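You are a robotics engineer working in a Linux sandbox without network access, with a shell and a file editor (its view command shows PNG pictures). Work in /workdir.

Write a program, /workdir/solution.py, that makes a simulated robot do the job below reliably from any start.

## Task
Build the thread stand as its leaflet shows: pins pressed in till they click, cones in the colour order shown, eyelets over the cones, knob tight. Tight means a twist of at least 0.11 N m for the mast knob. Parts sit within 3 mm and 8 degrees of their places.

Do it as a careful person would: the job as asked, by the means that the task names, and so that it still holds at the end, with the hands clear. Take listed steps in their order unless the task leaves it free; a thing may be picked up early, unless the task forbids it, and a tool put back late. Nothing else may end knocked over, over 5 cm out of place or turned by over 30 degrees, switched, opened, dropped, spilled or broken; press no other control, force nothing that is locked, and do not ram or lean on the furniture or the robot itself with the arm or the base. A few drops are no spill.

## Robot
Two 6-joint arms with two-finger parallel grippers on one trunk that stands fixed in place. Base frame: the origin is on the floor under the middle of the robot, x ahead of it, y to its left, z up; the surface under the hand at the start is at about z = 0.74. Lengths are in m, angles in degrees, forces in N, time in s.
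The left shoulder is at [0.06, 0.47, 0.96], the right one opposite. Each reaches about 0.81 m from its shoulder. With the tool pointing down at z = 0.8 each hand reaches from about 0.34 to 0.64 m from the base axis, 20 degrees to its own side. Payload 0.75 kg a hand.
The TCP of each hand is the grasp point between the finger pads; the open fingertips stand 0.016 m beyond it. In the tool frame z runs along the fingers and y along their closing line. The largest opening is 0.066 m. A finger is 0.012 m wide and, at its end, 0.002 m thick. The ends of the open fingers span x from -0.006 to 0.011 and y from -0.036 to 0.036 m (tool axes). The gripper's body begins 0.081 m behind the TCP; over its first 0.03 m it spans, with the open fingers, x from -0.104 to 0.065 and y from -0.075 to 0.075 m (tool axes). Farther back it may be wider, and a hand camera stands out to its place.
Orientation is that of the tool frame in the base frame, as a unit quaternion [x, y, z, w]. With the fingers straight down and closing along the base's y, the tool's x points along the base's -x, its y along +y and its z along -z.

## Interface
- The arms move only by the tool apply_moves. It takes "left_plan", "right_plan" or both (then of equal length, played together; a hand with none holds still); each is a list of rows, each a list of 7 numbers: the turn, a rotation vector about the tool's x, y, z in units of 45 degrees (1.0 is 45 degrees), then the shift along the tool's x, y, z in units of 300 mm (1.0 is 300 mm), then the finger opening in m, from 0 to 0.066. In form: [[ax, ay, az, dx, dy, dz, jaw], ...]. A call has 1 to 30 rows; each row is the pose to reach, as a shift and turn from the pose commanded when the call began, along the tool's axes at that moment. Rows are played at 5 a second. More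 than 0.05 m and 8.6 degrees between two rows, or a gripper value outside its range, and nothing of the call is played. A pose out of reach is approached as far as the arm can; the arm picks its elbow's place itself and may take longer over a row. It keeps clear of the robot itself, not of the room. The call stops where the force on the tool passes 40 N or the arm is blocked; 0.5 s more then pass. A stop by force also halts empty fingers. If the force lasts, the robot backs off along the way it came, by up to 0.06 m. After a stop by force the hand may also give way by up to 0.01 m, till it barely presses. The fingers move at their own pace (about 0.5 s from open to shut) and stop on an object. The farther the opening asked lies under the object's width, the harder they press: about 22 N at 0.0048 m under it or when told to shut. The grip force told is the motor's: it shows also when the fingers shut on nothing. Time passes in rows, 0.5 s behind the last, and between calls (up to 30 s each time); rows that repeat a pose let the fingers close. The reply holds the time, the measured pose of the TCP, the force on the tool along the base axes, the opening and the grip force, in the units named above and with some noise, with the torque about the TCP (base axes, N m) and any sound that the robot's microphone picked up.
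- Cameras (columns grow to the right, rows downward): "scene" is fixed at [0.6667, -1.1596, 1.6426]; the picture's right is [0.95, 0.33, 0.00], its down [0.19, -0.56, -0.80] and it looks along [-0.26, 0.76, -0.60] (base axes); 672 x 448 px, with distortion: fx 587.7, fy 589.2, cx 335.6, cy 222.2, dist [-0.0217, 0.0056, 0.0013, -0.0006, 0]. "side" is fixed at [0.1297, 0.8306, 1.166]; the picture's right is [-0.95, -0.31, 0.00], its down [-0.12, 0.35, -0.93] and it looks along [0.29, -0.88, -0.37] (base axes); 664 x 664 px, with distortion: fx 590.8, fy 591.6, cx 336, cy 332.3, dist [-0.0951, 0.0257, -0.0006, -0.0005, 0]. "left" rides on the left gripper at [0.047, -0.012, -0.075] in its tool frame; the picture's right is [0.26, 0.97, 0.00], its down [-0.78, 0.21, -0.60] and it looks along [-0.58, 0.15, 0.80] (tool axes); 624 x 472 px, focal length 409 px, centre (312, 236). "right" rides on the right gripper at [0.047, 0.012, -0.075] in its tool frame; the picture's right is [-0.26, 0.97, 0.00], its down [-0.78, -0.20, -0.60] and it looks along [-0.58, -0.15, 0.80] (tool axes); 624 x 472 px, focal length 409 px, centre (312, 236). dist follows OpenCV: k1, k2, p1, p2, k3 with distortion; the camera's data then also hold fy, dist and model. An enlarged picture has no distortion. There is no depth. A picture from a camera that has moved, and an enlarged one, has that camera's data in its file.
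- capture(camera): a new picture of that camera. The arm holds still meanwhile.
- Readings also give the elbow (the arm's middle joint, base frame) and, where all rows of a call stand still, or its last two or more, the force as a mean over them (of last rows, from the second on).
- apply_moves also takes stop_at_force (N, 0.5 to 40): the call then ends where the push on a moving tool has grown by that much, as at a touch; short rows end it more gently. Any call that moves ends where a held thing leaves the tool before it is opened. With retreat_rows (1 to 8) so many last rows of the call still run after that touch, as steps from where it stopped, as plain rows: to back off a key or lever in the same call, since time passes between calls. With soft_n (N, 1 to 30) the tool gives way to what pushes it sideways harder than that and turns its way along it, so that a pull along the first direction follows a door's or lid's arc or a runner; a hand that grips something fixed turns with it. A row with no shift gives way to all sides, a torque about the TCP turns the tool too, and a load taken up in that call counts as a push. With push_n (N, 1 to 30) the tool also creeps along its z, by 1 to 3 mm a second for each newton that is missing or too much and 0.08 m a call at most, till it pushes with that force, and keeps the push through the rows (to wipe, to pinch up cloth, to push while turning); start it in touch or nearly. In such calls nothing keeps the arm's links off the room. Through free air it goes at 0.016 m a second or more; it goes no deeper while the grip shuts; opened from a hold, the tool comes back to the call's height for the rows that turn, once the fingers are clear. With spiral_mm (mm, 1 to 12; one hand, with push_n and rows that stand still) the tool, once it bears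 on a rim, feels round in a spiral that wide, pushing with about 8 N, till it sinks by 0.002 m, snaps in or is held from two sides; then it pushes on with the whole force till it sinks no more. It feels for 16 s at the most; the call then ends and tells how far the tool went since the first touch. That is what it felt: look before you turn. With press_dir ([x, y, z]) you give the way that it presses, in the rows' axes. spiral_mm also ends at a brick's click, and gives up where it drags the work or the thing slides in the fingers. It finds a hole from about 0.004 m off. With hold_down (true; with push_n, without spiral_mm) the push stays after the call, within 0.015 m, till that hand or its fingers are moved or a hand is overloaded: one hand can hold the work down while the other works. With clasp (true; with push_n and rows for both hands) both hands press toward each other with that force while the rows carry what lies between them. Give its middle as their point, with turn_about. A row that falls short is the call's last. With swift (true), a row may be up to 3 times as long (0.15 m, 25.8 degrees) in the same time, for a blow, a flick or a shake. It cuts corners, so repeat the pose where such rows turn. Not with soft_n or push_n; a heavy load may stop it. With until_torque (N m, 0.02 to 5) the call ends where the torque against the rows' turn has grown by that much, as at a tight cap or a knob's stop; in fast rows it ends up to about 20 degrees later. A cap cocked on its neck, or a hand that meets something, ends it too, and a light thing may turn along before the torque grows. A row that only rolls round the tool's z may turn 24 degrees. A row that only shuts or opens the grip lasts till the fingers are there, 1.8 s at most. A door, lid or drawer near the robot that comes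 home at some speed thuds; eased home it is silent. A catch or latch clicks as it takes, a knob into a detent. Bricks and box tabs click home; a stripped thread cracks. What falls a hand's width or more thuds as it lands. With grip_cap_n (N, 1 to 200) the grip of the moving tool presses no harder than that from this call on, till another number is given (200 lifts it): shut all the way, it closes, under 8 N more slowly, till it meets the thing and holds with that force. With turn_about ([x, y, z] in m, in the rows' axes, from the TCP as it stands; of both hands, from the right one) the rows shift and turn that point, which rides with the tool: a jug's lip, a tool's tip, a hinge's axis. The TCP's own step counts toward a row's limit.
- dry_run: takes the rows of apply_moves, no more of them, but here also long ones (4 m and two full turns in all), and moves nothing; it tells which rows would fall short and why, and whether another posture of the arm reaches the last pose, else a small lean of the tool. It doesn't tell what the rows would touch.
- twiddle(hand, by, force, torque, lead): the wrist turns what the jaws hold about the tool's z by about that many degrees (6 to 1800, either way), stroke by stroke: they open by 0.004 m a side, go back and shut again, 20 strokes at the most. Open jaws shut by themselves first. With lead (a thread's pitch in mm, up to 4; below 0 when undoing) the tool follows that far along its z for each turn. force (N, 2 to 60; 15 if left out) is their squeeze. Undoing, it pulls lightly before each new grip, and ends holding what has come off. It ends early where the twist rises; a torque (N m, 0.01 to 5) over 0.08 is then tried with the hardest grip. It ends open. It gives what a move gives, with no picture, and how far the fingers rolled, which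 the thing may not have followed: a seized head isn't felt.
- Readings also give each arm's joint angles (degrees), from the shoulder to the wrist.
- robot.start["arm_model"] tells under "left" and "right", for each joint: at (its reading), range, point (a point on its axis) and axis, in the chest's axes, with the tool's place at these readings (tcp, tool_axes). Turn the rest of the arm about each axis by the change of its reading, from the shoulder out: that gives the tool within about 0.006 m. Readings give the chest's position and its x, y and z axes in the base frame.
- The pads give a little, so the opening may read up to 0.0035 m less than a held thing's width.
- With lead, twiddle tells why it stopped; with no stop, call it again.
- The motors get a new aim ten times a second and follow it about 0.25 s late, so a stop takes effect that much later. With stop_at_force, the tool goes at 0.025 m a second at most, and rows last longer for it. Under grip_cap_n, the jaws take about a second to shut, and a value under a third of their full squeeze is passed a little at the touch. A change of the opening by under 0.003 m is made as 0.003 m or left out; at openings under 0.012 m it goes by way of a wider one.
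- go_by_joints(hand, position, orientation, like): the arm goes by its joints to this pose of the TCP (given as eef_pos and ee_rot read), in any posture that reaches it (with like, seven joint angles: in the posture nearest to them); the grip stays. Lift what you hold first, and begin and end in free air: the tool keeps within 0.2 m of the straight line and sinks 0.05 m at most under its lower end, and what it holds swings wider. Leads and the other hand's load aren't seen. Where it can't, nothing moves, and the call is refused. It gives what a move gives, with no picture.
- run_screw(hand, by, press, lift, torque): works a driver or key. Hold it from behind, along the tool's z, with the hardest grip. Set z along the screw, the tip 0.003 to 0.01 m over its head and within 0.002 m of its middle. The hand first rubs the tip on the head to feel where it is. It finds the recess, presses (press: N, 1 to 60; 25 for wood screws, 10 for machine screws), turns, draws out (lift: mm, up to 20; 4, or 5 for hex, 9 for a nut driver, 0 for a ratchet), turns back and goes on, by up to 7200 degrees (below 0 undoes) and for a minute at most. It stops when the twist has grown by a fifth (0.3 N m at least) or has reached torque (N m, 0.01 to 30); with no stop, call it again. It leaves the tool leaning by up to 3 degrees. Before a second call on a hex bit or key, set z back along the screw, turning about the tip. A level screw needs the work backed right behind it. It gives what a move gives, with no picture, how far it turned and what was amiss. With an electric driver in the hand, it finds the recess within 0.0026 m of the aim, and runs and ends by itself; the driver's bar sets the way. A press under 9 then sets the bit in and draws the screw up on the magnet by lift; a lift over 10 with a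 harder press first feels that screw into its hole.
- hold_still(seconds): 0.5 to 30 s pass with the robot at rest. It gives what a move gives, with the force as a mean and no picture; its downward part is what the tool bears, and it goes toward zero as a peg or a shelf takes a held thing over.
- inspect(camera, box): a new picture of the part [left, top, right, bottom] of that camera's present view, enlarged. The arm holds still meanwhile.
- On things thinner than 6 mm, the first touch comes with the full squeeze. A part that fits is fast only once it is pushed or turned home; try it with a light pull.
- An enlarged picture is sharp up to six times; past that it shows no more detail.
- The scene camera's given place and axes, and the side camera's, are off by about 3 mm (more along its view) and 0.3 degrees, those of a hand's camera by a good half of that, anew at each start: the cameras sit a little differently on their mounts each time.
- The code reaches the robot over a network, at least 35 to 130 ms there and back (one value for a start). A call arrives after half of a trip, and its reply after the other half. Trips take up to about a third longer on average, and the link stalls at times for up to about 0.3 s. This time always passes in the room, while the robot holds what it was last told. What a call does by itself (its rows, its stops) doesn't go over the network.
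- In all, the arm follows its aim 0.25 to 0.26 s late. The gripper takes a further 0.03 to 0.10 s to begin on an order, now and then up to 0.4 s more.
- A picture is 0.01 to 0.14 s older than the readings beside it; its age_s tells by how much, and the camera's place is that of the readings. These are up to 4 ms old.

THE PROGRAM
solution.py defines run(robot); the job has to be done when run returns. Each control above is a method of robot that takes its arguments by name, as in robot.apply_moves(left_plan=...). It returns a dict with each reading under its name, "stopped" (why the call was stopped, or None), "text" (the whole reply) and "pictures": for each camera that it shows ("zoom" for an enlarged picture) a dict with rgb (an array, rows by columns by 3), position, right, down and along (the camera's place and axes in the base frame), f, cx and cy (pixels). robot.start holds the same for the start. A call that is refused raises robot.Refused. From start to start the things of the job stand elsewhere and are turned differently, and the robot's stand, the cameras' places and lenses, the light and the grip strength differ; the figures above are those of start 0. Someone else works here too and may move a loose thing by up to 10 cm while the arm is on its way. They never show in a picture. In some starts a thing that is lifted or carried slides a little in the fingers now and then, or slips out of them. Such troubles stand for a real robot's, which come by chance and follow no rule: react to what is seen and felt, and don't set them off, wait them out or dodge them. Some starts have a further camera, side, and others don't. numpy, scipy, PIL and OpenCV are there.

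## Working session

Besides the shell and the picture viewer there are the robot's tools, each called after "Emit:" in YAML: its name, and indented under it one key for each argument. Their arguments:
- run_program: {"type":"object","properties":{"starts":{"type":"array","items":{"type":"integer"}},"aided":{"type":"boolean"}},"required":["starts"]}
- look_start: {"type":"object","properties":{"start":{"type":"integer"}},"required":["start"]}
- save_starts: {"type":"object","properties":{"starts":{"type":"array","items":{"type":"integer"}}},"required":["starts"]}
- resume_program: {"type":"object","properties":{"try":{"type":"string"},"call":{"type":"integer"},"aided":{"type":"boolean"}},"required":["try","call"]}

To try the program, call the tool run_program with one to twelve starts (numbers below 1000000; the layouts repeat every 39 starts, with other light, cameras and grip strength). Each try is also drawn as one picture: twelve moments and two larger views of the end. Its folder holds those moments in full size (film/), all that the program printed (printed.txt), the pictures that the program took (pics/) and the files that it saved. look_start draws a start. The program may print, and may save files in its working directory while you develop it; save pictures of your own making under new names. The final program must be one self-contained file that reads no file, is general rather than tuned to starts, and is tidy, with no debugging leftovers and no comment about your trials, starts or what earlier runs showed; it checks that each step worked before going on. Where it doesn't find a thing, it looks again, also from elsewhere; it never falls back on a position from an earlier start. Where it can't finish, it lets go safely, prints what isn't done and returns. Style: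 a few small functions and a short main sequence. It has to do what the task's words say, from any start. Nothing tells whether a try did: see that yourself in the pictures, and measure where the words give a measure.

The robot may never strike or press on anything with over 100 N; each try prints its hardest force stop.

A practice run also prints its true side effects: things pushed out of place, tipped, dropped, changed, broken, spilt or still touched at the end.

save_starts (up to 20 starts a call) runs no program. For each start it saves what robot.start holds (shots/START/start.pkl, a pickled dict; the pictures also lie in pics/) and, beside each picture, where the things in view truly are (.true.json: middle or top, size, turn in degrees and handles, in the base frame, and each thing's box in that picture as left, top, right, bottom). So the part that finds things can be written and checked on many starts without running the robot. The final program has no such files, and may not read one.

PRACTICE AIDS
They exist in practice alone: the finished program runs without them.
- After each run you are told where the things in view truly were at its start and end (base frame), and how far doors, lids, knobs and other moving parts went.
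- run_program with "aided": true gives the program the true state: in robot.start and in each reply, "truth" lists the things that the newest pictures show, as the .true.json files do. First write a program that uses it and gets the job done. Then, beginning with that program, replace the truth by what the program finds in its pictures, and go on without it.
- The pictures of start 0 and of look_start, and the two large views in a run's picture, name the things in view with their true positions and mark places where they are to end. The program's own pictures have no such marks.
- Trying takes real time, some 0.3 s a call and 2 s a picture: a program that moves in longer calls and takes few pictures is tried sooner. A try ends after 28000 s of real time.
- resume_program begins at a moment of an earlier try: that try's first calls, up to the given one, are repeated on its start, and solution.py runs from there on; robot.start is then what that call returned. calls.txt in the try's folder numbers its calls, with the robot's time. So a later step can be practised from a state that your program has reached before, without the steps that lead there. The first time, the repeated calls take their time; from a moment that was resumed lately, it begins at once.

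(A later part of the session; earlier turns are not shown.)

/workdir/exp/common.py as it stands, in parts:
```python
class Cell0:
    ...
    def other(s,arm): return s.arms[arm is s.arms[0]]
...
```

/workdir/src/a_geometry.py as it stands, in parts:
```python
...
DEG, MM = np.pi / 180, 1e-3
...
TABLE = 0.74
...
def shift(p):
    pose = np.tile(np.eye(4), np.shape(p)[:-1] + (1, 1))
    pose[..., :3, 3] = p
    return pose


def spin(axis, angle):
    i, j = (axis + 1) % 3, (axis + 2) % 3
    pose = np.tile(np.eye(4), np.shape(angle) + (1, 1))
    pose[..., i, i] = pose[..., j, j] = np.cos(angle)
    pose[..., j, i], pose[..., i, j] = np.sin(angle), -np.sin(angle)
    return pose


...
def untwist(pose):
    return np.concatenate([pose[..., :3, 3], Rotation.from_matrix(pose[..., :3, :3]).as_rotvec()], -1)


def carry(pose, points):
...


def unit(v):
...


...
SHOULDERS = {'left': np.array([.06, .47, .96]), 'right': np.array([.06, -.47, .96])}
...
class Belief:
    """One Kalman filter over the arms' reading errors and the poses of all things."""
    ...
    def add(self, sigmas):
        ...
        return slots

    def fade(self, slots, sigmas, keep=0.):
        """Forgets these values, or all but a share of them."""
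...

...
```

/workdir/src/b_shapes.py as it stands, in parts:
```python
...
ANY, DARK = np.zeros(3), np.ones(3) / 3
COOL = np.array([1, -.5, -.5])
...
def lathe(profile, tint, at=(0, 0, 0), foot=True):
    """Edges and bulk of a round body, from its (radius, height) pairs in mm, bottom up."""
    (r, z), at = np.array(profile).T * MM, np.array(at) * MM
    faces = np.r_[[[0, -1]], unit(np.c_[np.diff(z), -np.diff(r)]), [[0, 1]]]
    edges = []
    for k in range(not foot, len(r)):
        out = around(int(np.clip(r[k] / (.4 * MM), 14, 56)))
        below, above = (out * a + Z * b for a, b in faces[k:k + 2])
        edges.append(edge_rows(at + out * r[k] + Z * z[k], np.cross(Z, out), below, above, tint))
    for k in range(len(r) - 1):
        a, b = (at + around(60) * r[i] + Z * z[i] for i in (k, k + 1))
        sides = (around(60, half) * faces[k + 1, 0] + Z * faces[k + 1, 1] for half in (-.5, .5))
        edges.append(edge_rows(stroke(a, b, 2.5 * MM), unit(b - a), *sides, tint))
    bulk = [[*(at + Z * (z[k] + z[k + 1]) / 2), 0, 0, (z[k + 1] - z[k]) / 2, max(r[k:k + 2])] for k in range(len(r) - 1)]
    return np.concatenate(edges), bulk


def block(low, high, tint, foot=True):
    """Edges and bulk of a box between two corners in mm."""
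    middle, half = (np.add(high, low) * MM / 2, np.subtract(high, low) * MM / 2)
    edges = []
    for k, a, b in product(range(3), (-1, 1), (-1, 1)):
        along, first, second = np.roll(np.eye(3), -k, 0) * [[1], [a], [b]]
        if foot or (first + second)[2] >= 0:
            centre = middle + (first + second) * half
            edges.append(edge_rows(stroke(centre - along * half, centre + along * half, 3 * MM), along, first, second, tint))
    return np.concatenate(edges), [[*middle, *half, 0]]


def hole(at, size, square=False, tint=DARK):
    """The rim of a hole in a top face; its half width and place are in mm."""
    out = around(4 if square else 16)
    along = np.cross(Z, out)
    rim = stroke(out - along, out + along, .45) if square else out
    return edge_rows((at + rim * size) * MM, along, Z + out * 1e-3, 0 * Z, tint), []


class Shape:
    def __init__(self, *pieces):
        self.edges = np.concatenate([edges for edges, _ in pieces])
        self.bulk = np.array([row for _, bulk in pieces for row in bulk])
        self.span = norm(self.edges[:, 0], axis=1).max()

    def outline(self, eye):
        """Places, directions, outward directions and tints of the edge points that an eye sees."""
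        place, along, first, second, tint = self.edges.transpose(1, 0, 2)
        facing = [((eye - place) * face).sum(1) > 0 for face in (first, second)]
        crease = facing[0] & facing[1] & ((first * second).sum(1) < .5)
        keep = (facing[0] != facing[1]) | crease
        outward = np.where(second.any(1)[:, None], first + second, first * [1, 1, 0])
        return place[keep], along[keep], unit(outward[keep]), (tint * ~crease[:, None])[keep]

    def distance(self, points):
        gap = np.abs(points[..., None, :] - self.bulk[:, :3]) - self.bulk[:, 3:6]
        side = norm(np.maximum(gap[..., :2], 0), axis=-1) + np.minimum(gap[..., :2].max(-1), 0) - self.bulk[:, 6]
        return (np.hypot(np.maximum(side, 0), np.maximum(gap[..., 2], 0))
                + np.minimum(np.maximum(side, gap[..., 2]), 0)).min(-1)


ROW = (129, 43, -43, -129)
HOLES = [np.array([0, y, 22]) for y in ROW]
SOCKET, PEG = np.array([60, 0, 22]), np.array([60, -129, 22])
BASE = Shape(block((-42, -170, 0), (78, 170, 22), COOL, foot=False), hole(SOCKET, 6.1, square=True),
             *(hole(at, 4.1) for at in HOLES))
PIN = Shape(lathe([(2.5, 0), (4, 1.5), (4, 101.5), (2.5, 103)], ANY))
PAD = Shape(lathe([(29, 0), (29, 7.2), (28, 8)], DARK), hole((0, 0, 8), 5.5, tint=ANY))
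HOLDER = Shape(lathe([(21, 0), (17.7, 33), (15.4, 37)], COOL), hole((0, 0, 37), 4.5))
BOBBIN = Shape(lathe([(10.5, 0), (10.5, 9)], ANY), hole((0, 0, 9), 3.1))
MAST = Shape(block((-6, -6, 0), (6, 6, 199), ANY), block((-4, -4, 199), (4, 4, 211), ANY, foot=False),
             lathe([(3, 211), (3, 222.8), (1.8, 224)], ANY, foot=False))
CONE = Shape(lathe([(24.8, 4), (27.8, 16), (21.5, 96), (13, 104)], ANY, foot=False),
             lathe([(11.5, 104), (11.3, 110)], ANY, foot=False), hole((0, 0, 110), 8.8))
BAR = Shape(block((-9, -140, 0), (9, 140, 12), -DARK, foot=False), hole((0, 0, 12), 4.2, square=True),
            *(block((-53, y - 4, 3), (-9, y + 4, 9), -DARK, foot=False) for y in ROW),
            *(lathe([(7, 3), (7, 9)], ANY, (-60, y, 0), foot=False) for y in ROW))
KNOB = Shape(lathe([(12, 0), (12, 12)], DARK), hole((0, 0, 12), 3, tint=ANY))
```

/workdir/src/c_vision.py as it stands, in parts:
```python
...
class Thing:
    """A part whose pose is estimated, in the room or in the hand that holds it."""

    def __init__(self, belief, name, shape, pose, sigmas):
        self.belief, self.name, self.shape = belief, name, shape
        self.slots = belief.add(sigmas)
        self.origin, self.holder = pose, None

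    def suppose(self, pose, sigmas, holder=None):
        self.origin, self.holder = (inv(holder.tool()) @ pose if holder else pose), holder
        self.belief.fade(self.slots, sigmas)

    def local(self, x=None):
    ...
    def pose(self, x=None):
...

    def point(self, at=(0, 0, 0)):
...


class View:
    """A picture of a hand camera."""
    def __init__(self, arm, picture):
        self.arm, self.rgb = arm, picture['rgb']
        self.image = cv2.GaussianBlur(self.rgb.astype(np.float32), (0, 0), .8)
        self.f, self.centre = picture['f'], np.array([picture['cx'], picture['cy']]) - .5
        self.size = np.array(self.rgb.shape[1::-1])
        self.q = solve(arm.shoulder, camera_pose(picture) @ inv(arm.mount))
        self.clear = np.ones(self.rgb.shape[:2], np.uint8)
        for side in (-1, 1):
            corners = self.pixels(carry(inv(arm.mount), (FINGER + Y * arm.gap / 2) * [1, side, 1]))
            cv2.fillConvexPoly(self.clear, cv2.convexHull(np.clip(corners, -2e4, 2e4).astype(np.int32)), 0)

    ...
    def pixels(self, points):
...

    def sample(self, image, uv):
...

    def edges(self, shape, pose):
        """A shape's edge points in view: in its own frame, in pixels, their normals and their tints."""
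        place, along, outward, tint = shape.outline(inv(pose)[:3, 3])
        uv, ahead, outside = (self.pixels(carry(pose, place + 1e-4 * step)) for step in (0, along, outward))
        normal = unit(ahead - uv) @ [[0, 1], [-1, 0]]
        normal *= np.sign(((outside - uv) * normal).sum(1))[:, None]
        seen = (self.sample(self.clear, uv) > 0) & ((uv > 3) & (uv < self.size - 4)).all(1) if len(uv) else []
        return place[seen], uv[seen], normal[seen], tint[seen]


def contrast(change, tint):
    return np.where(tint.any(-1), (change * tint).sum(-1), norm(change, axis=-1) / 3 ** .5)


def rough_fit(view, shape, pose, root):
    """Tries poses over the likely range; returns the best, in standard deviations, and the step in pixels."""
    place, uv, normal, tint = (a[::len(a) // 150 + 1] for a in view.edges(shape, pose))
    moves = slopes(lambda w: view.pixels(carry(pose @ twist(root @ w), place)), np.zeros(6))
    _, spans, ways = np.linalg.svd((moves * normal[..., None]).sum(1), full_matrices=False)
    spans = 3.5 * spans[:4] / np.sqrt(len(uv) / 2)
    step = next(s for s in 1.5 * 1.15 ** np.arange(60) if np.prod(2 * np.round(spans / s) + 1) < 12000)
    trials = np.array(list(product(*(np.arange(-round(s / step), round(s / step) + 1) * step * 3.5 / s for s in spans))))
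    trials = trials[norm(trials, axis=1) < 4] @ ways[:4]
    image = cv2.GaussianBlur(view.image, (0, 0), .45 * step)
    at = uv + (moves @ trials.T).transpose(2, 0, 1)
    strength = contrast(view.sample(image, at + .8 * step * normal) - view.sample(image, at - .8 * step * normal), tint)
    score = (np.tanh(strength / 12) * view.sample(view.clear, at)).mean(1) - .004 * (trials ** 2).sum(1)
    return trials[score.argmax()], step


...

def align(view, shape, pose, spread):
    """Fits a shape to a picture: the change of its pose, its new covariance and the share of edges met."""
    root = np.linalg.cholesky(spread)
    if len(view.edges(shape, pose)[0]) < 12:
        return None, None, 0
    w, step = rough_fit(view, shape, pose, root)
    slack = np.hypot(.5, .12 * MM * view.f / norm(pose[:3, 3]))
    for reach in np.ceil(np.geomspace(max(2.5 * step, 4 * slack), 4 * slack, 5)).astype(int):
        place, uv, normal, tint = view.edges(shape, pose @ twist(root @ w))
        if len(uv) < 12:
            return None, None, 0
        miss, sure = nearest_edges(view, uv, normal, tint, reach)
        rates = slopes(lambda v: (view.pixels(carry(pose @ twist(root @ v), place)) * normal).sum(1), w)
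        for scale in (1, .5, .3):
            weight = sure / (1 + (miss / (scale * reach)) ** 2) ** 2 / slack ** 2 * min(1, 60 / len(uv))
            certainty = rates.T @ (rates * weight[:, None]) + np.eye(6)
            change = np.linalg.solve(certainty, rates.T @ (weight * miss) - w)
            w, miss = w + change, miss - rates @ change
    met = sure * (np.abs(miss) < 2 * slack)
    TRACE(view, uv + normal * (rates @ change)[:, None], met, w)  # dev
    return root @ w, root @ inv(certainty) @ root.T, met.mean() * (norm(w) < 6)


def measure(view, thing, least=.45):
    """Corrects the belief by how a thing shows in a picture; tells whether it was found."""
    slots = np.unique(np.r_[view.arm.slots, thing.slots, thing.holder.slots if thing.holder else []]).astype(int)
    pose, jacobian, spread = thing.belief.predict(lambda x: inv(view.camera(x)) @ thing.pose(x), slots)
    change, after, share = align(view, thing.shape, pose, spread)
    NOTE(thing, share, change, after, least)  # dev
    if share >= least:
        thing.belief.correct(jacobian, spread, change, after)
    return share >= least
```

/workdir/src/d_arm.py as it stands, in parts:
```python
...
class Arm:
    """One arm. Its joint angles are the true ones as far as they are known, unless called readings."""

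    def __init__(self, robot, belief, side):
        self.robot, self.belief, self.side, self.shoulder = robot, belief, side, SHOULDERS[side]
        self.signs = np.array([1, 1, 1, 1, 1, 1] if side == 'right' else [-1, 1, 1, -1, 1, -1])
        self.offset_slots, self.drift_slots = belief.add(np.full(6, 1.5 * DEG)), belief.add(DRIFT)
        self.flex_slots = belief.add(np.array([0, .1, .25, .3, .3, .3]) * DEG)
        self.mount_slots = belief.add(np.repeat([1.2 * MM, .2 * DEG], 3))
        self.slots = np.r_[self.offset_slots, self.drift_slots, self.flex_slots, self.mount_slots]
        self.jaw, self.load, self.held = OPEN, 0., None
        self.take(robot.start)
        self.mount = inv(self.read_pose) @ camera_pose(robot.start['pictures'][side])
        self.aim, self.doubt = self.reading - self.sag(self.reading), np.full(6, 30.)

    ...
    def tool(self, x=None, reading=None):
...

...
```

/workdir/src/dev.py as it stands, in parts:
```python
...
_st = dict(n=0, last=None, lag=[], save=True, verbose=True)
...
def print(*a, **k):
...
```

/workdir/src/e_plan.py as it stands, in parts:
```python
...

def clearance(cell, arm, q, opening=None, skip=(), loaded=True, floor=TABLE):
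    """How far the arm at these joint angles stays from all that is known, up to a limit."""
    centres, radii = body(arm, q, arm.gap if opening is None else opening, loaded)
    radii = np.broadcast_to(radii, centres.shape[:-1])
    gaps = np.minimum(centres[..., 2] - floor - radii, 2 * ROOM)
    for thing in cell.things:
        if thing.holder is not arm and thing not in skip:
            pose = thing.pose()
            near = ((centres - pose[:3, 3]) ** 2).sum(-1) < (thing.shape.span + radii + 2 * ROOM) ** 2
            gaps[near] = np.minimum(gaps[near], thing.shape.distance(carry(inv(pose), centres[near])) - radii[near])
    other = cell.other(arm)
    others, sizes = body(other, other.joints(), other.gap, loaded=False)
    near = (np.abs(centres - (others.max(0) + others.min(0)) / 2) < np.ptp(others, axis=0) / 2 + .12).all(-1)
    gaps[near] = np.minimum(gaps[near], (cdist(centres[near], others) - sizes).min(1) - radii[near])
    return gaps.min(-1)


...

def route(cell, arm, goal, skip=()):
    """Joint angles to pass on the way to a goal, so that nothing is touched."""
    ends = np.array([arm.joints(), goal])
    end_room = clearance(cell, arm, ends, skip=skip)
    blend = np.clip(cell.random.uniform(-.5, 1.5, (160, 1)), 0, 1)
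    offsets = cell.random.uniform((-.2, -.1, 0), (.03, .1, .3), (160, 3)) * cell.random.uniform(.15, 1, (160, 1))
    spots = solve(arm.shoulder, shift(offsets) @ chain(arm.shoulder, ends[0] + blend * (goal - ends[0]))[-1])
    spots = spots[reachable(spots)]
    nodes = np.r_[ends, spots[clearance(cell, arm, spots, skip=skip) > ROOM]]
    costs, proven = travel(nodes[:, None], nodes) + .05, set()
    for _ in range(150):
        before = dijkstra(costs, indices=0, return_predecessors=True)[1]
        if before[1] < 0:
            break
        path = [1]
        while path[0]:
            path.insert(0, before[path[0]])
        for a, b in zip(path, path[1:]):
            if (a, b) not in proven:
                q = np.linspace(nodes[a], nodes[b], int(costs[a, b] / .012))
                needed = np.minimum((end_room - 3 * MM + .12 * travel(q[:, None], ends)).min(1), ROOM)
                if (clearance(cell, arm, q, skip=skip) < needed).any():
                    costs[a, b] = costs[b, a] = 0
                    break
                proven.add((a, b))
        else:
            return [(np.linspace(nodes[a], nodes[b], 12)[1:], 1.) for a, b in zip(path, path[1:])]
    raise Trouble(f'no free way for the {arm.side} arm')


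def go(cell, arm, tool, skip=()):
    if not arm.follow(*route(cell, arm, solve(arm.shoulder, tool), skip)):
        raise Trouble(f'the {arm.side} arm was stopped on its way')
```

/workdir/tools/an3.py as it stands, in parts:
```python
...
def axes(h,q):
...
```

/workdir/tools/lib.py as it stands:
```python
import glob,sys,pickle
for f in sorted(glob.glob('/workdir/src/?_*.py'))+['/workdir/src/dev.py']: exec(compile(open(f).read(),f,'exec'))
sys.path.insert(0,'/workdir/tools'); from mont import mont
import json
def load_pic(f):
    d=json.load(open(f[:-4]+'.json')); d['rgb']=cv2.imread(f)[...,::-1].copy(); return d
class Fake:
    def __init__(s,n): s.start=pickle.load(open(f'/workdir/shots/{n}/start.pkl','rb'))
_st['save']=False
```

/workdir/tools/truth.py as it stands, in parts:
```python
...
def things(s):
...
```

View /workdir/view/a.png

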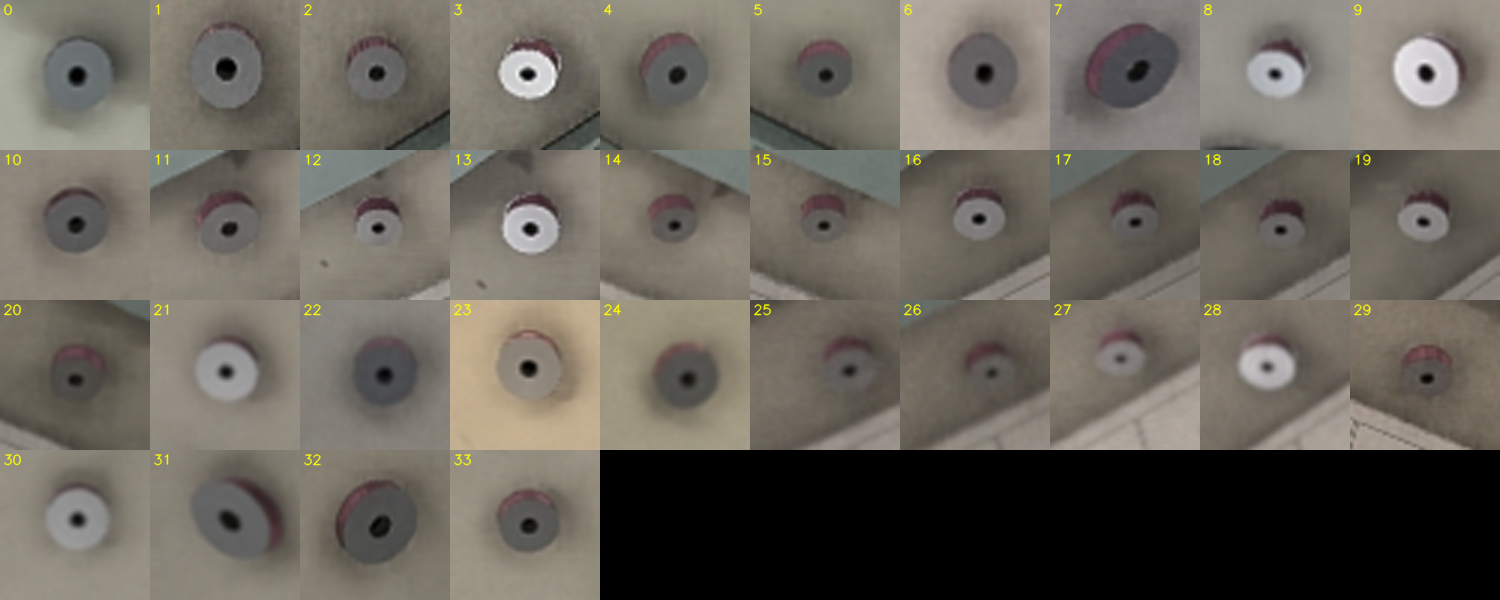

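```bash
cd /workdir && cp -r src src_old1 && python - <<'E'
import re
p='src/b_shapes.py'; s=open(p).read()
s=s[:s.index('class Shape:')]
s=s.replace('''    return np.concatenate(edges), bulk
''','''    return np.concatenate(edges), bulk, []
''').replace('''[[*middle, *half, 0]]
''','''[[*middle, *half, 0]], []
''').replace('''0 * Z, tint), []
''','''0 * Z, tint), [], [np.multiply(at, MM)] * int(tint is DARK)
''')
s+='''class Shape:
    """A part's edges, its bulk as rounded boxes, its dark holes and its colour against the table's."""

    def __init__(self, *pieces, paint=(0, 0, 0)):
        self.edges, self.bulk, self.holes = (np.array([row for piece in pieces for row in piece[k]]) for k in range(3))
        self.span, self.paint = norm(self.edges[:, 0], axis=1).max(), np.array(paint)

    def outline(self, eye):
        """Places, directions, outward directions and tints of the edge points that face an eye."""
        place, along, first, second, tint = self.edges.transpose(1, 0, 2)
        facing = [((eye - place) * face).sum(1) > 0 for face in (first, second)]
        crease = facing[0] & facing[1] & ((first * second).sum(1) < .5)
        keep = (facing[0] != facing[1]) | crease
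        outward = np.where(second.any(1)[:, None], first + second, first * [1, 1, 0])
        return place[keep], along[keep], unit(outward[keep]), (tint * ~crease[:, None])[keep]

    def distance(self, points):
        gap = np.abs(points[..., None, :] - self.bulk[:, :3]) - self.bulk[:, 3:6]
        side = norm(np.maximum(gap[..., :2], 0), axis=-1) + np.minimum(gap[..., :2].max(-1), 0) - self.bulk[:, 6]
        return (np.hypot(np.maximum(side, 0), np.maximum(gap[..., 2], 0))
                + np.minimum(np.maximum(side, gap[..., 2]), 0)).min(-1)

    def hides(self, eye, points):
        """Whether the bulk lies between an eye and each point."""
        half = self.bulk[:, 3:6] + .9 * self.bulk[:, 6:] * (X + Y) - .5 * MM
        rays = (eye - points)[:, None] + 1e-9
        middle, reach = (self.bulk[:, :3] - points[:, None]) / rays, np.abs(half / rays)
        return (np.maximum((middle - reach).max(-1), .01) < np.minimum((middle + reach).min(-1), 1)).any(-1)


def cone(paint):
    return Shape(lathe([(24.8, 4), (27.8, 16), (21.5, 96), (13, 104)], ANY, foot=False),
                 lathe([(11.5, 104), (11.3, 110)], ANY, foot=False), hole((0, 0, 110), 8.8), paint=paint)


ROW = (129, 43, -43, -129)
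HOLES = [np.array([0, y, 22]) for y in ROW]
SOCKET, PEG = np.array([60, 0, 22]), np.array([60, -129, 22])
BASE = Shape(block((-42, -170, 0), (78, 170, 22), COOL, foot=False), hole(SOCKET, 6.1, square=True),
             *(hole(at, 4.1) for at in HOLES), paint=(-.05, -.19, -.07))
RACK = Shape(block((-30, -130, 0), (30, 130, 30), -COOL, foot=False), paint=(-.25, .33, .3))
PIN = Shape(lathe([(2.5, 0), (4, 1.5), (4, 101.5), (2.5, 103)], ANY))
PAD = Shape(lathe([(29, 0), (29, 7.2), (28, 8)], DARK), hole((0, 0, 8), 5.5, tint=ANY), paint=(-.95, -.03, -.12))
HOLDER = Shape(lathe([(21, 0), (17.7, 33), (15.4, 37)], COOL), hole((0, 0, 37), 4.5), paint=(-.17, -.63, -.22))
BOBBIN = Shape(lathe([(10.5, 0), (10.5, 9)], ANY), hole((0, 0, 9), 3.1), paint=(-.1, -.02, -.08))
MAST = Shape(block((-6, -6, 0), (6, 6, 199), ANY), block((-4, -4, 199), (4, 4, 211), ANY, foot=False),
             lathe([(3, 211), (3, 222.8), (1.8, 224)], ANY, foot=False))
CONES = {'pink': cone((.06, .28, -.15)), 'red': cone((-.66, 1.11, -.16)), 'purple': cone((-.38, .31, -.66)),
         'cream': cone((.17, .01, .02))}
BAR = Shape(block((-9, -140, 0), (9, 140, 12), -DARK, foot=False), hole((0, 0, 12), 4.2, square=True),
            *(block((-53, y - 4, 3), (-9, y + 4, 9), -DARK, foot=False) for y in ROW),
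            *(lathe([(7, 3), (7, 9)], ANY, (-60, y, 0), foot=False) for y in ROW), paint=(.3, -.03, -.08))
KNOB = Shape(lathe([(12, 0), (12, 12)], DARK), hole((0, 0, 12), 3, tint=ANY), paint=(-1, -.03, -.1))
'''
open(p,'w').write(s)

p='src/c_vision.py'; s=open(p).read()
s=s.replace('''    def __init__(self, belief, name, shape, pose, sigmas):
        self.belief, self.name, self.shape = belief, name, shape
        self.slots = belief.add(sigmas)
        self.origin, self.holder = pose, None

    def suppose(self, pose, sigmas, holder=None):
        self.origin, self.holder = (inv(holder.tool()) @ pose if holder else pose), holder
        self.belief.fade(self.slots, sigmas)
''','''    def __init__(self, cell, name, shape):
        self.cell, self.belief, self.name, self.shape = cell, cell.belief, name, shape
        self.slots, self.origin, self.holder = cell.belief.add(np.zeros(6)), shift(-Z), None
        cell.things.append(self)

    def suppose(self, pose, sigmas, holder=None):
        """Starts afresh from a pose that may be off by so many mm and degrees along the thing's own axes."""
        self.origin, self.holder = (inv(holder.tool()) @ pose if holder else pose), holder
        self.belief.fade(self.slots, np.repeat([MM, DEG], 3) * sigmas)
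''')
s=s.replace('''        self.image = cv2.GaussianBlur(self.rgb.astype(np.float32), (0, 0), .8)
''','''        self.image = cv2.GaussianBlur(self.rgb.astype(np.float32), (0, 0), .8)
''')
a=s.index('    def edges(self, shape, pose):'); b=s.index('def contrast')
s=s[:a]+'''    def shows(self, points, but=None):
        """Which points, in the camera's frame, are in the picture with nothing known before them."""
        uv, camera = self.pixels(points), self.camera()
        seen = (self.sample(self.clear, uv) > 0) & ((uv > 3) & (uv < self.size - 4)).all(1)
        for thing in self.arm.cell.things:
            if thing is not but and seen.any():
                back = inv(thing.pose()) @ camera
                seen[seen] = ~thing.shape.hides(back[:3, 3], carry(back, points[seen]))
        return seen

    def edges(self, thing, pose):
        """A thing's edge points in view: in its own frame, in pixels, their normals and their tints."""
        place, along, outward, tint = thing.shape.outline(inv(pose)[:3, 3])
        uv, ahead, outside = (self.pixels(carry(pose, place + 1e-4 * step)) for step in (0, along, outward))
        normal = unit(ahead - uv) @ [[0, 1], [-1, 0]]
        normal *= np.sign(((outside - uv) * normal).sum(1))[:, None]
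        seen = self.shows(carry(pose, place), thing)
        return place[seen], uv[seen], normal[seen], tint[seen]


'''+s[b:]
s=s.replace('rough_fit(view, shape,','rough_fit(view, thing,').replace('view.edges(shape,','view.edges(thing,').replace('def align(view, shape,','def align(view, thing,').replace('align(view, thing.shape,','align(view, thing,')
s=s.replace('"""Fits a shape to a picture','"""Fits a thing to a picture')
s=s.replace('''    """Corrects the belief by how a thing shows in a picture; tells whether it was found."""''','''    """Corrects the belief by how a thing shows in a picture; gives the share of its edges met, if enough."""''')
s=s.replace('''    return share >= least
''','''    return share * (share >= least)
''')
s+='''

TONES = np.array([[1, 3, 0], [1, -3, 3], [1, 0, -3]], np.float32) / 3


def probes(shape, rest, random):
    """Points inside a resting thing, on the table around it and in its holes."""
    cloud = random.uniform(-1, 1, (60000, 3)) * (shape.span + .02)
    inside = carry(rest, cloud[shape.distance(cloud) < -2 * MM])
    cloud *= X + Y
    gap = np.min([shape.distance(carry(inv(rest), cloud + Z * z)) for z in (4 * MM, 20 * MM)], 0)
    holes = carry(rest, shape.holes) if len(shape.holes) and rest[2, 2] > .9 else np.zeros((0, 3))
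    return np.r_[inside[:16], cloud[(gap > 6 * MM) & (gap < 12 * MM)][:13], holes]


def likeness(view, tones, shape, points, spots):
    """How well a picture bears out that a thing rests at each spot (x, y, turn)."""
    poses = inv(view.camera()) @ shift(spots * (X + Y) + TABLE * Z) @ spin(2, spots[:, 2])
    uv = view.pixels(carry(poses.astype(np.float32), points.astype(np.float32)))
    seen, found = view.sample(view.clear, uv), view.sample(tones, uv)
    found -= np.median(found[:, 16:29], axis=1, keepdims=True)
    body = np.exp(-(((found[:, :16] - shape.paint) / ([.35, .08, .08] + .25 * np.abs(shape.paint))) ** 2).sum(-1))
    ring = np.exp(-((found[:, 16:29] / [.35, .07, .07]) ** 2).sum(-1))
    holes = np.clip(shape.paint[0] - found[:, 29:, 0], .05, .7).mean(1) / .7 if len(points) > 29 else 1
    return (body * seen[:, :16]).mean(1) * (ring * seen[:, 16:29]).mean(1) * holes


def sightings(cell, views, shape, rest, wanted):
    """Poses, likeliest first, at which a thing of this shape may rest on a wanted part of the table."""
    points, best = probes(shape, rest, cell.random), []
    for view in views:
        tones, camera = np.log(view.image + 6) @ TONES, view.camera()
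        rays = np.c_[(np.argwhere(view.clear[::3, ::3])[:, ::-1] * 3 - view.centre) / view.f] @ camera[:3, :2].T + camera[:3, 2]
        spots = camera[:3, 3] + rays * (TABLE + points[-1, 2] - camera[2, 3]) / np.minimum(rays[:, 2:], -.01)
        spots = spots[wanted(spots)]
        spots[:, 2] = cell.random.uniform(-np.pi, np.pi, len(spots))
        if len(spots):
            spots = spots[np.argsort(-likeness(view, tones, shape, points, spots))[:100]]
            for size in np.geomspace(.15 * shape.span, MM, 8):
                steps = cell.random.normal(0, size, (12, len(spots), 3)) * [1, 1, 1 / shape.span]
                trials = spots + steps * (np.arange(12) > 0)[:, None, None]
                scores = likeness(view, tones, shape, points, trials.reshape(-1, 3)).reshape(12, -1)
                spots = trials[scores.argmax(0), np.arange(len(spots))]
            best += [row for row in np.c_[scores.max(0), spots][wanted(spots)] if row[0] > .08]
    kept = []
    for row in sorted(best, key=lambda row: -row[0]):
        if all(norm(row[1:3] - other[1:3]) > .02 for other in kept):
            kept.append(row)
    SIGHT(kept)  # dev
    return [shift([x, y, TABLE]) @ spin(2, turn) @ rest for _, x, y, turn in kept]
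'''
open(p,'w').write(s)

p='src/d_arm.py'; s=open(p).read()
s=s.replace('''    def __init__(self, robot, belief, side):
        self.robot, self.belief, self.side, self.shoulder = robot, belief, side, SHOULDERS[side]
''','''    def __init__(self, cell, side):
        robot, belief = cell.robot, cell.belief
        self.cell, self.robot, self.belief, self.side, self.shoulder = cell, robot, belief, side, SHOULDERS[side]
''')
open(p,'w').write(s)
p='src/e_plan.py'; s=open(p).read()
s=s.replace('clearance(cell, arm,','clearance(arm,').replace('route(cell, arm,','route(arm,').replace('go(cell, arm,','go(arm,').replace('cell.things','arm.cell.things').replace('cell.other(arm)','arm.other').replace('cell.random','arm.cell.random')
open(p,'w').write(s)
open('src/dev.py','a').write('''def SIGHT(kept):
    if _st['verbose']: print('   sightings', [np.round(k, 3).tolist() for k in kept[:7]])
''')
E
cat > src/f_cell.py <<'E'


# -------------------------------------------------------------------- cell

class Cell:
    """The two arms and all that is known of the things before them."""

    def __init__(self, robot):
        self.robot, self.belief, self.things, self.random = robot, Belief(), [], np.random.default_rng(0)
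        self.arms = left, right = Arm(self, 'left'), Arm(self, 'right')
        left.other, right.other = right, left
        self.base, self.rack = Thing(self, 'base', BASE), Thing(self, 'rack', RACK)
E
cat > tools/off.py <<'E'
exec(open('/workdir/tools/lib.py').read())
from truth import things as true_things
def offline(run):
    n=int(run.split('start')[-1]); c=Cell(Fake(n)); side={a.side:a for a in c.arms}; c.views=[]
    for f in sorted(glob.glob(f'/workdir/runs/{run}/pics/*.png')):
        h=f.split('_')[-1][:-4]
        if h in side and '/000_' not in f: c.views.append(View(side[h],load_pic(f)))
    c.truth=true_things(n); return c
RUNS=[f'016_start{n}' for n in (0,1,3,5,11,12,20,22,23,37)]
E
cat > tools/an7.py <<'E'
exec(open('/workdir/tools/off.py').read())
zone=lambda p:(p[:,0]>.15)&(p[:,0]<.82)&(abs(p[:,1])<.66)
for run in RUNS:
    c=offline(run); t0=time.time(); print(run)
    _st['verbose']=True
    S=sightings(c,c.views[:2]+c.views[6:8],BASE,np.eye(4),zone)
    _st['verbose']=False
    c.base.suppose(S[0],(25,25,.2,.02,.02,4))
    print([round(measure(v,c.base,.6),2) for v in c.views],untwist(c.base.pose()),[ (c.belief.x[a.offset_slots]/DEG).round(1) for a in c.arms],round(time.time()-t0,1))
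E
time python tools/an7.py
```

```text
016_start0
   sightings [[0.202, 0.379, -0.074, -0.028], [0.15, 0.337, -0.093, 0.02], [0.144, 0.439, -0.024, -3.028], [0.14, 0.331, 0.064, 0.606], [0.118, 0.335, -0.024, 0.026], [0.116, 0.44, -0.055, 2.755], [0.112, 0.381, -0.157, -0.018]]
[np.float64(0.79), np.float64(0.85), np.float64(0.81), np.float64(0.88), 0, 0, np.float64(1.0), np.float64(0.9), np.float64(0.89), np.float64(0.94), 0, 0] [ 0.393 -0.062  0.74  -0.    -0.     0.012] [array([ 1.2,  0.2, -0.3, -1.5,  1.7, -1.1]), array([ 1.1,  0.6, -0.5, -1.4, -1.2,  1.2])] 1.1
016_start1
   sightings [[0.207, 0.559, -0.029, -3.074], [0.159, 0.584, -0.153, -2.932], [0.146, 0.499, 0.104, 3.229], [0.133, 0.581, -0.045, -3.074], [0.129, 0.555, 0.052, -3.11], [0.126, 0.588, -0.197, -2.988], [0.124, 0.428, -0.104, 1.129]]
[np.float64(0.0), np.float64(0.0), np.float64(0.0), np.float64(0.0), 0, 0, np.float64(0.0), np.float64(0.0), np.float64(0.0), np.float64(0.69), 0, 0] [ 0.546  0.014  0.74  -0.    -0.    -3.126] [array([0., 0., 0., 0., 0., 0.]), array([-1.3,  0.2, -0.5,  0.5, -1.7, -0. ])] 1.3
016_start3
   sightings [[0.148, 0.551, 0.019, 3.061], [0.14, 0.49, 0.142, 0.039], [0.126, 0.502, 0.176, -0.057], [0.124, 0.463, 0.146, -0.159], [0.114, 0.472, 0.167, -0.22], [0.112, 0.445, 0.044, -0.071], [0.111, 0.422, -0.15, 0.885]]
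[np.float64(0.0), np.float64(0.0), np.float64(0.0), np.float64(0.72), 0, 0, np.float64(0.0), np.float64(0.0), np.float64(0.0), np.float64(0.64), 0, 0] [ 0.516 -0.002  0.74  -0.     0.     3.092] [array([ 1.3,  0.8, -0.1,  1.1, -0.1, -1.3]), array([1.5, 0.4, 0.3, 0.9, 0.2, 0.3])] 1.2
016_start5
   sightings [[0.166, 0.411, 0.079, -0.27], [0.163, 0.475, 0.08, -0.025], [0.155, 0.48, -0.005, -0.056], [0.139, 0.549, 0.04, 2.846], [0.133, 0.458, 0.016, 2.208], [0.122, 0.528, 0.21, 2.909], [0.12, 0.409, -0.028, 1.77]]
[np.float64(0.0), np.float64(0.0), np.float64(0.0), np.float64(0.0), 0, 0, np.float64(0.0), np.float64(0.0), np.float64(0.0), np.float64(0.0), 0, 0] [ 0.411  0.079  0.74   0.     0.    -0.27 ] [array([0., 0., 0., 0., 0., 0.]), array([0., 0., 0., 0., 0., 0.])] 1.3
016_start11
   sightings [[0.169, 0.568, -0.027, 3.091], [0.142, 0.589, -0.031, -3.096], [0.14, 0.501, 0.044, -0.04], [0.135, 0.563, 0.058, 3.176], [0.132, 0.556, -0.086, -3.17], [0.118, 0.514, 0.112, -2.925], [0.118, 0.448, -0.136, 1.517]]
[np.float64(0.0), np.float64(0.0), np.float64(0.62), np.float64(0.65), np.float64(0.0), 0, np.float64(0.6), np.float64(0.0), np.float64(0.0), np.float64(0.61), 0, 0] [ 0.533  0.033  0.74  -0.     0.     3.14 ] [array([ 0.7,  0.1, -0.5, -1.6, -0. ,  0. ]), array([-1.7, -0.2,  1.2,  3.8, -1.2,  0.1])] 1.1
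016_start12
   sightings [[0.157, 0.544, 0.104, 3.161], [0.15, 0.484, 0.061, -3.115], [0.134, 0.538, 0.017, 2.928], [0.129, 0.415, 0.11, 0.597], [0.128, 0.584, -0.073, -2.887], [0.127, 0.48, -0.094, 2.203], [0.124, 0.525, 0.264, -0.863]]
[np.float64(0.0), np.float64(0.0), np.float64(0.0), np.float64(0.0), 0, 0, np.float64(0.0), np.float64(0.0), np.float64(0.0), np.float64(0.7), 0, 0] [ 0.509  0.049  0.74   0.     0.    -3.104] [array([0., 0., 0., 0., 0., 0.]), array([ 0.3,  0. , -0. ,  0.7,  1.1,  0.7])] 1.3
016_start20
   sightings [[0.14, 0.43, 0.064, -0.028], [0.139, 0.425, -0.12, 0.92], [0.136, 0.464, -0.022, 2.06], [0.135, 0.607, 0.097, -1.676], [0.134, 0.461, -0.052, 2.157], [0.134, 0.605, -0.222, -2.808], [0.121, 0.592, -0.138, -2.931]]
[np.float64(0.75), np.float64(0.78), np.float64(0.77), np.float64(0.79), 0, 0, np.float64(0.73), np.float64(0.0), np.float64(0.82), np.float64(0.0), 0, 0] [ 0.497  0.003  0.74   0.    -0.     0.036] [array([ 1.3, -0.7, -0.4,  0.9,  0.7,  2.3]), array([ 2. ,  4.2, -2.6, -3.1,  0. , -1.7])] 1.1
016_start22
   sightings [[0.14, 0.493, 0.164, -0.012], [0.118, 0.607, -0.226, -2.896], [0.114, 0.514, -0.04, 2.688], [0.111, 0.478, -0.107, -0.036], [0.11, 0.615, 0.082, 1.433], [0.109, 0.491, -0.009, -3.139], [0.108, 0.436, -0.177, 1.338]]
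[np.float64(0.0), np.float64(0.0), np.float64(0.0), np.float64(0.0), np.float64(0.0), 0, np.float64(0.0), np.float64(0.0), np.float64(0.0), np.float64(0.0), 0, 0] [ 0.493  0.164  0.74   0.     0.    -0.012] [array([0., 0., 0., 0., 0., 0.]), array([0., 0., 0., 0., 0., 0.])] 1.3
016_start23
   sightings [[0.174, 0.565, 0.042, -3.103], [0.147, 0.506, 0.266, -0.015], [0.147, 0.467, -0.048, 1.794], [0.144, 0.492, -0.012, 2.651], [0.138, 0.39, 0.055, 0.602], [0.134, 0.427, 0.06, 0.668], [0.133, 0.476, -0.093, 2.524]]
[np.float64(0.0), np.float64(0.0), np.float64(0.0), np.float64(0.0), 0, 0, np.float64(0.0), np.float64(0.0), np.float64(0.0), np.float64(0.0), 0, 0] [ 0.565  0.042  0.74  -0.    -0.    -3.103] [array([0., 0., 0., 0., 0., 0.]), array([0., 0., 0., 0., 0., 0.])] 1.2
016_start37
   sightings [[0.141, 0.495, 0.014, -0.03], [0.133, 0.448, -0.036, 1.589], [0.129, 0.444, 0.092, -0.039], [0.127, 0.457, 0.015, -0.901], [0.119, 0.503, 0.1, -0.076], [0.119, 0.508, -0.026, 2.612], [0.116, 0.517, 0.272, -0.384]]
[np.float64(0.76), np.float64(0.81), np.float64(0.85), np.float64(0.64), np.float64(0.0), 0, np.float64(0.89), np.float64(0.97), np.float64(0.91), np.float64(0.9), 0, 0] [ 0.486  0.079  0.74  -0.    -0.    -0.008] [array([-1.1,  0.7,  0.5,  1.3,  1.2, -2.5]), array([-0. , -0.3,  0.5, -0.8,  1.1, -0.7])] 1.0
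real	0m14.288s
user	0m14.996s
sys	0m0.884s
```

```bash
cd /workdir && python - <<'E'
p='src/c_vision.py'; s=open(p).read()
s=s.replace("if len(shape.holes) and rest[2, 2] > .9 else","if len(shape.holes) == 1 and rest[2, 2] > .9 else")
open(p,'w').write(s)
E
cat >> tools/off.py <<'E'
zone=lambda p:(p[:,0]>.15)&(p[:,0]<.82)&(abs(p[:,1])<.66)
def paint_of(views,t):
    pts=probes(t.shape,np.eye(4),np.random.default_rng(0)); out=[]
    for v in views:
        uv=v.pixels(carry(inv(v.camera())@t.pose(),pts)); ok=v.sample(v.clear,uv)>0
        if ok[:16].sum()>8 and ok[16:29].sum()>7:
            f=v.sample(np.log(v.image+6)@TONES,uv); out.append(np.median(f[:16][ok[:16]],0)-np.median(f[16:29][ok[16:29]],0))
    return np.array(out)
E
cat > tools/an7.py <<'E'
exec(open('/workdir/tools/off.py').read())
for run in RUNS:
    c=offline(run); t0=time.time(); print(run)
    _st['verbose']=True
    S=sightings(c,c.views[:2]+c.views[6:8],BASE,np.eye(4),zone)
    _st['verbose']=False
    P=S[0] if S[0][0,0]>0 else S[0]@shift(.036*X)@spin(2,np.pi)
    c.base.suppose(P,(25,25,.2,.02,.02,4))
    print(np.array([measure(v,c.base,.6) for v in c.views]).round(2),untwist(c.base.pose()),np.median(paint_of(c.views,c.base),0),round(time.time()-t0,1))
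E
time python tools/an7.py
```

```text
016_start0
   sightings [[0.393, 0.391, -0.077, -0.084], [0.391, 0.421, -0.036, 3.075], [0.387, 0.374, -0.015, 0.044], [0.35, 0.371, -0.075, -0.167], [0.326, 0.422, -0.007, -3.192], [0.321, 0.421, -0.058, 2.796], [0.317, 0.37, -0.099, -0.165]]
[0.81 0.88 0.81 0.89 0.   0.   1.   0.88 0.88 0.94 0.   0.  ] [ 0.393 -0.062  0.74  -0.    -0.     0.012] [ 0.061 -0.026 -0.017] 1.0
016_start1
   sightings [[0.426, 0.544, 0.034, 3.039], [0.415, 0.559, -0.034, -3.045], [0.396, 0.504, 0.008, -0.199], [0.386, 0.496, 0.083, 0.045], [0.38, 0.579, -0.044, -2.922], [0.366, 0.553, 0.061, 2.938], [0.352, 0.532, 0.1, -3.085]]
[0.9  0.91 0.94 0.9  0.   0.   0.94 0.93 0.9  0.9  0.   0.  ] [ 0.49   0.044  0.74  -0.    -0.     0.017] [ 0.074 -0.06  -0.03 ] 1.0
016_start3
   sightings [[0.378, 0.487, 0.043, -0.023], [0.367, 0.54, 0.027, 2.893], [0.325, 0.562, 0.019, 2.768], [0.317, 0.55, 0.094, 2.849], [0.316, 0.524, 0.07, 3.077], [0.314, 0.49, 0.149, 0.016], [0.313, 0.544, 0.061, 2.925]]
[0.84 0.78 0.81 0.85 0.   0.   0.   0.   0.   0.73 0.   0.  ] [ 0.456 -0.04   0.74  -0.     0.    -0.072] [ 0.096 -0.113 -0.048] 1.1
016_start5
   sightings [[0.411, 0.539, 0.035, 2.95], [0.38, 0.465, 0.057, 0.04], [0.37, 0.516, 0.03, 2.764], [0.351, 0.488, 0.036, -0.127], [0.345, 0.544, 0.015, 3.056], [0.328, 0.549, 0.081, 2.832], [0.324, 0.5, 0.016, -0.196]]
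[0.74 0.82 0.77 0.81 0.   0.   0.91 0.88 0.87 0.91 0.   0.  ] [ 0.491 -0.012  0.74  -0.    -0.     0.001] [ 0.085 -0.032 -0.018] 1.0
016_start11
   sightings [[0.381, 0.564, 0.035, 3.019], [0.376, 0.518, 0.011, -0.069], [0.363, 0.546, 0.021, 3.084], [0.358, 0.568, 0.056, 2.969], [0.355, 0.568, -0.044, -3.073], [0.343, 0.556, 0.074, 2.959], [0.338, 0.508, 0.039, -0.132]]
[0.96 0.88 0.91 0.92 0.   0.   0.95 0.93 0.89 0.87 0.   0.  ] [ 0.495  0.034  0.74  -0.    -0.    -0.002] [ 0.06  -0.057 -0.034] 1.1
016_start12
   sightings [[0.433, 0.521, 0.079, 3.044], [0.412, 0.52, 0.102, 3.044], [0.391, 0.549, -0.011, -3.109], [0.389, 0.545, 0.086, 3.0], [0.383, 0.51, 0.057, -0.118], [0.374, 0.545, 0.057, 3.003], [0.37, 0.497, 0.027, -0.076]]
[0.91 0.93 0.88 0.83 0.   0.   0.92 0.88 0.86 0.83 0.   0.  ] [ 0.488  0.038  0.74   0.    -0.     0.002] [ 0.055 -0.03  -0.019] 1.1
016_start20
   sightings [[0.407, 0.471, 0.056, -0.006], [0.397, 0.544, 0.023, 2.966], [0.354, 0.523, 0.028, 2.709], [0.332, 0.494, 0.026, 0.088], [0.327, 0.526, 0.069, -3.31], [0.323, 0.451, 0.052, 0.111], [0.321, 0.562, -0.005, -3.044]]
[0.76 0.8  0.8  0.81 0.   0.   0.75 0.   0.82 0.   0.   0.  ] [ 0.496 -0.001  0.74   0.    -0.     0.031] [ 0.09  -0.061 -0.034] 1.2
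016_start22
   sightings [[0.414, 0.484, 0.065, 0.012], [0.4, 0.54, 0.016, -3.253], [0.377, 0.542, 0.038, 2.928], [0.363, 0.505, -0.001, -0.157], [0.357, 0.49, 0.023, 0.07], [0.329, 0.496, 0.135, -0.096], [0.324, 0.518, 0.075, 3.192]]
[0.78 0.84 0.85 0.77 0.   0.   0.69 0.71 0.82 0.73 0.   0.  ] [ 0.483 -0.01   0.74  -0.    -0.     0.012] [ 0.054 -0.061 -0.031] 1.2
016_start23
   sightings [[0.408, 0.555, 0.113, 2.87], [0.408, 0.565, 0.027, 3.207], [0.4, 0.495, 0.168, 0.079], [0.398, 0.517, 0.057, -0.17], [0.392, 0.545, 0.138, 2.997], [0.389, 0.519, 0.08, -0.177], [0.381, 0.539, 0.075, 2.907]]
[0.74 0.74 0.81 0.61 0.   0.   0.86 0.93 0.87 0.78 0.   0.  ] [ 0.491  0.085  0.74   0.    -0.    -0.005] [ 0.069 -0.024 -0.013] 1.2
016_start37
   sightings [[0.431, 0.51, 0.068, -0.17], [0.419, 0.511, 0.095, -0.194], [0.413, 0.556, 0.041, 3.116], [0.393, 0.537, 0.147, 2.94], [0.392, 0.555, 0.129, 2.814], [0.382, 0.487, 0.181, -0.003], [0.381, 0.535, 0.121, 2.931]]
[0.75 0.78 0.81 0.82 0.   0.   0.9  0.98 0.9  0.9  0.   0.  ] [ 0.486  0.081  0.74   0.    -0.    -0.006] [ 0.075 -0.039 -0.022] 1.1
real	0m13.108s
user	0m15.020s
sys	0m0.585s
```

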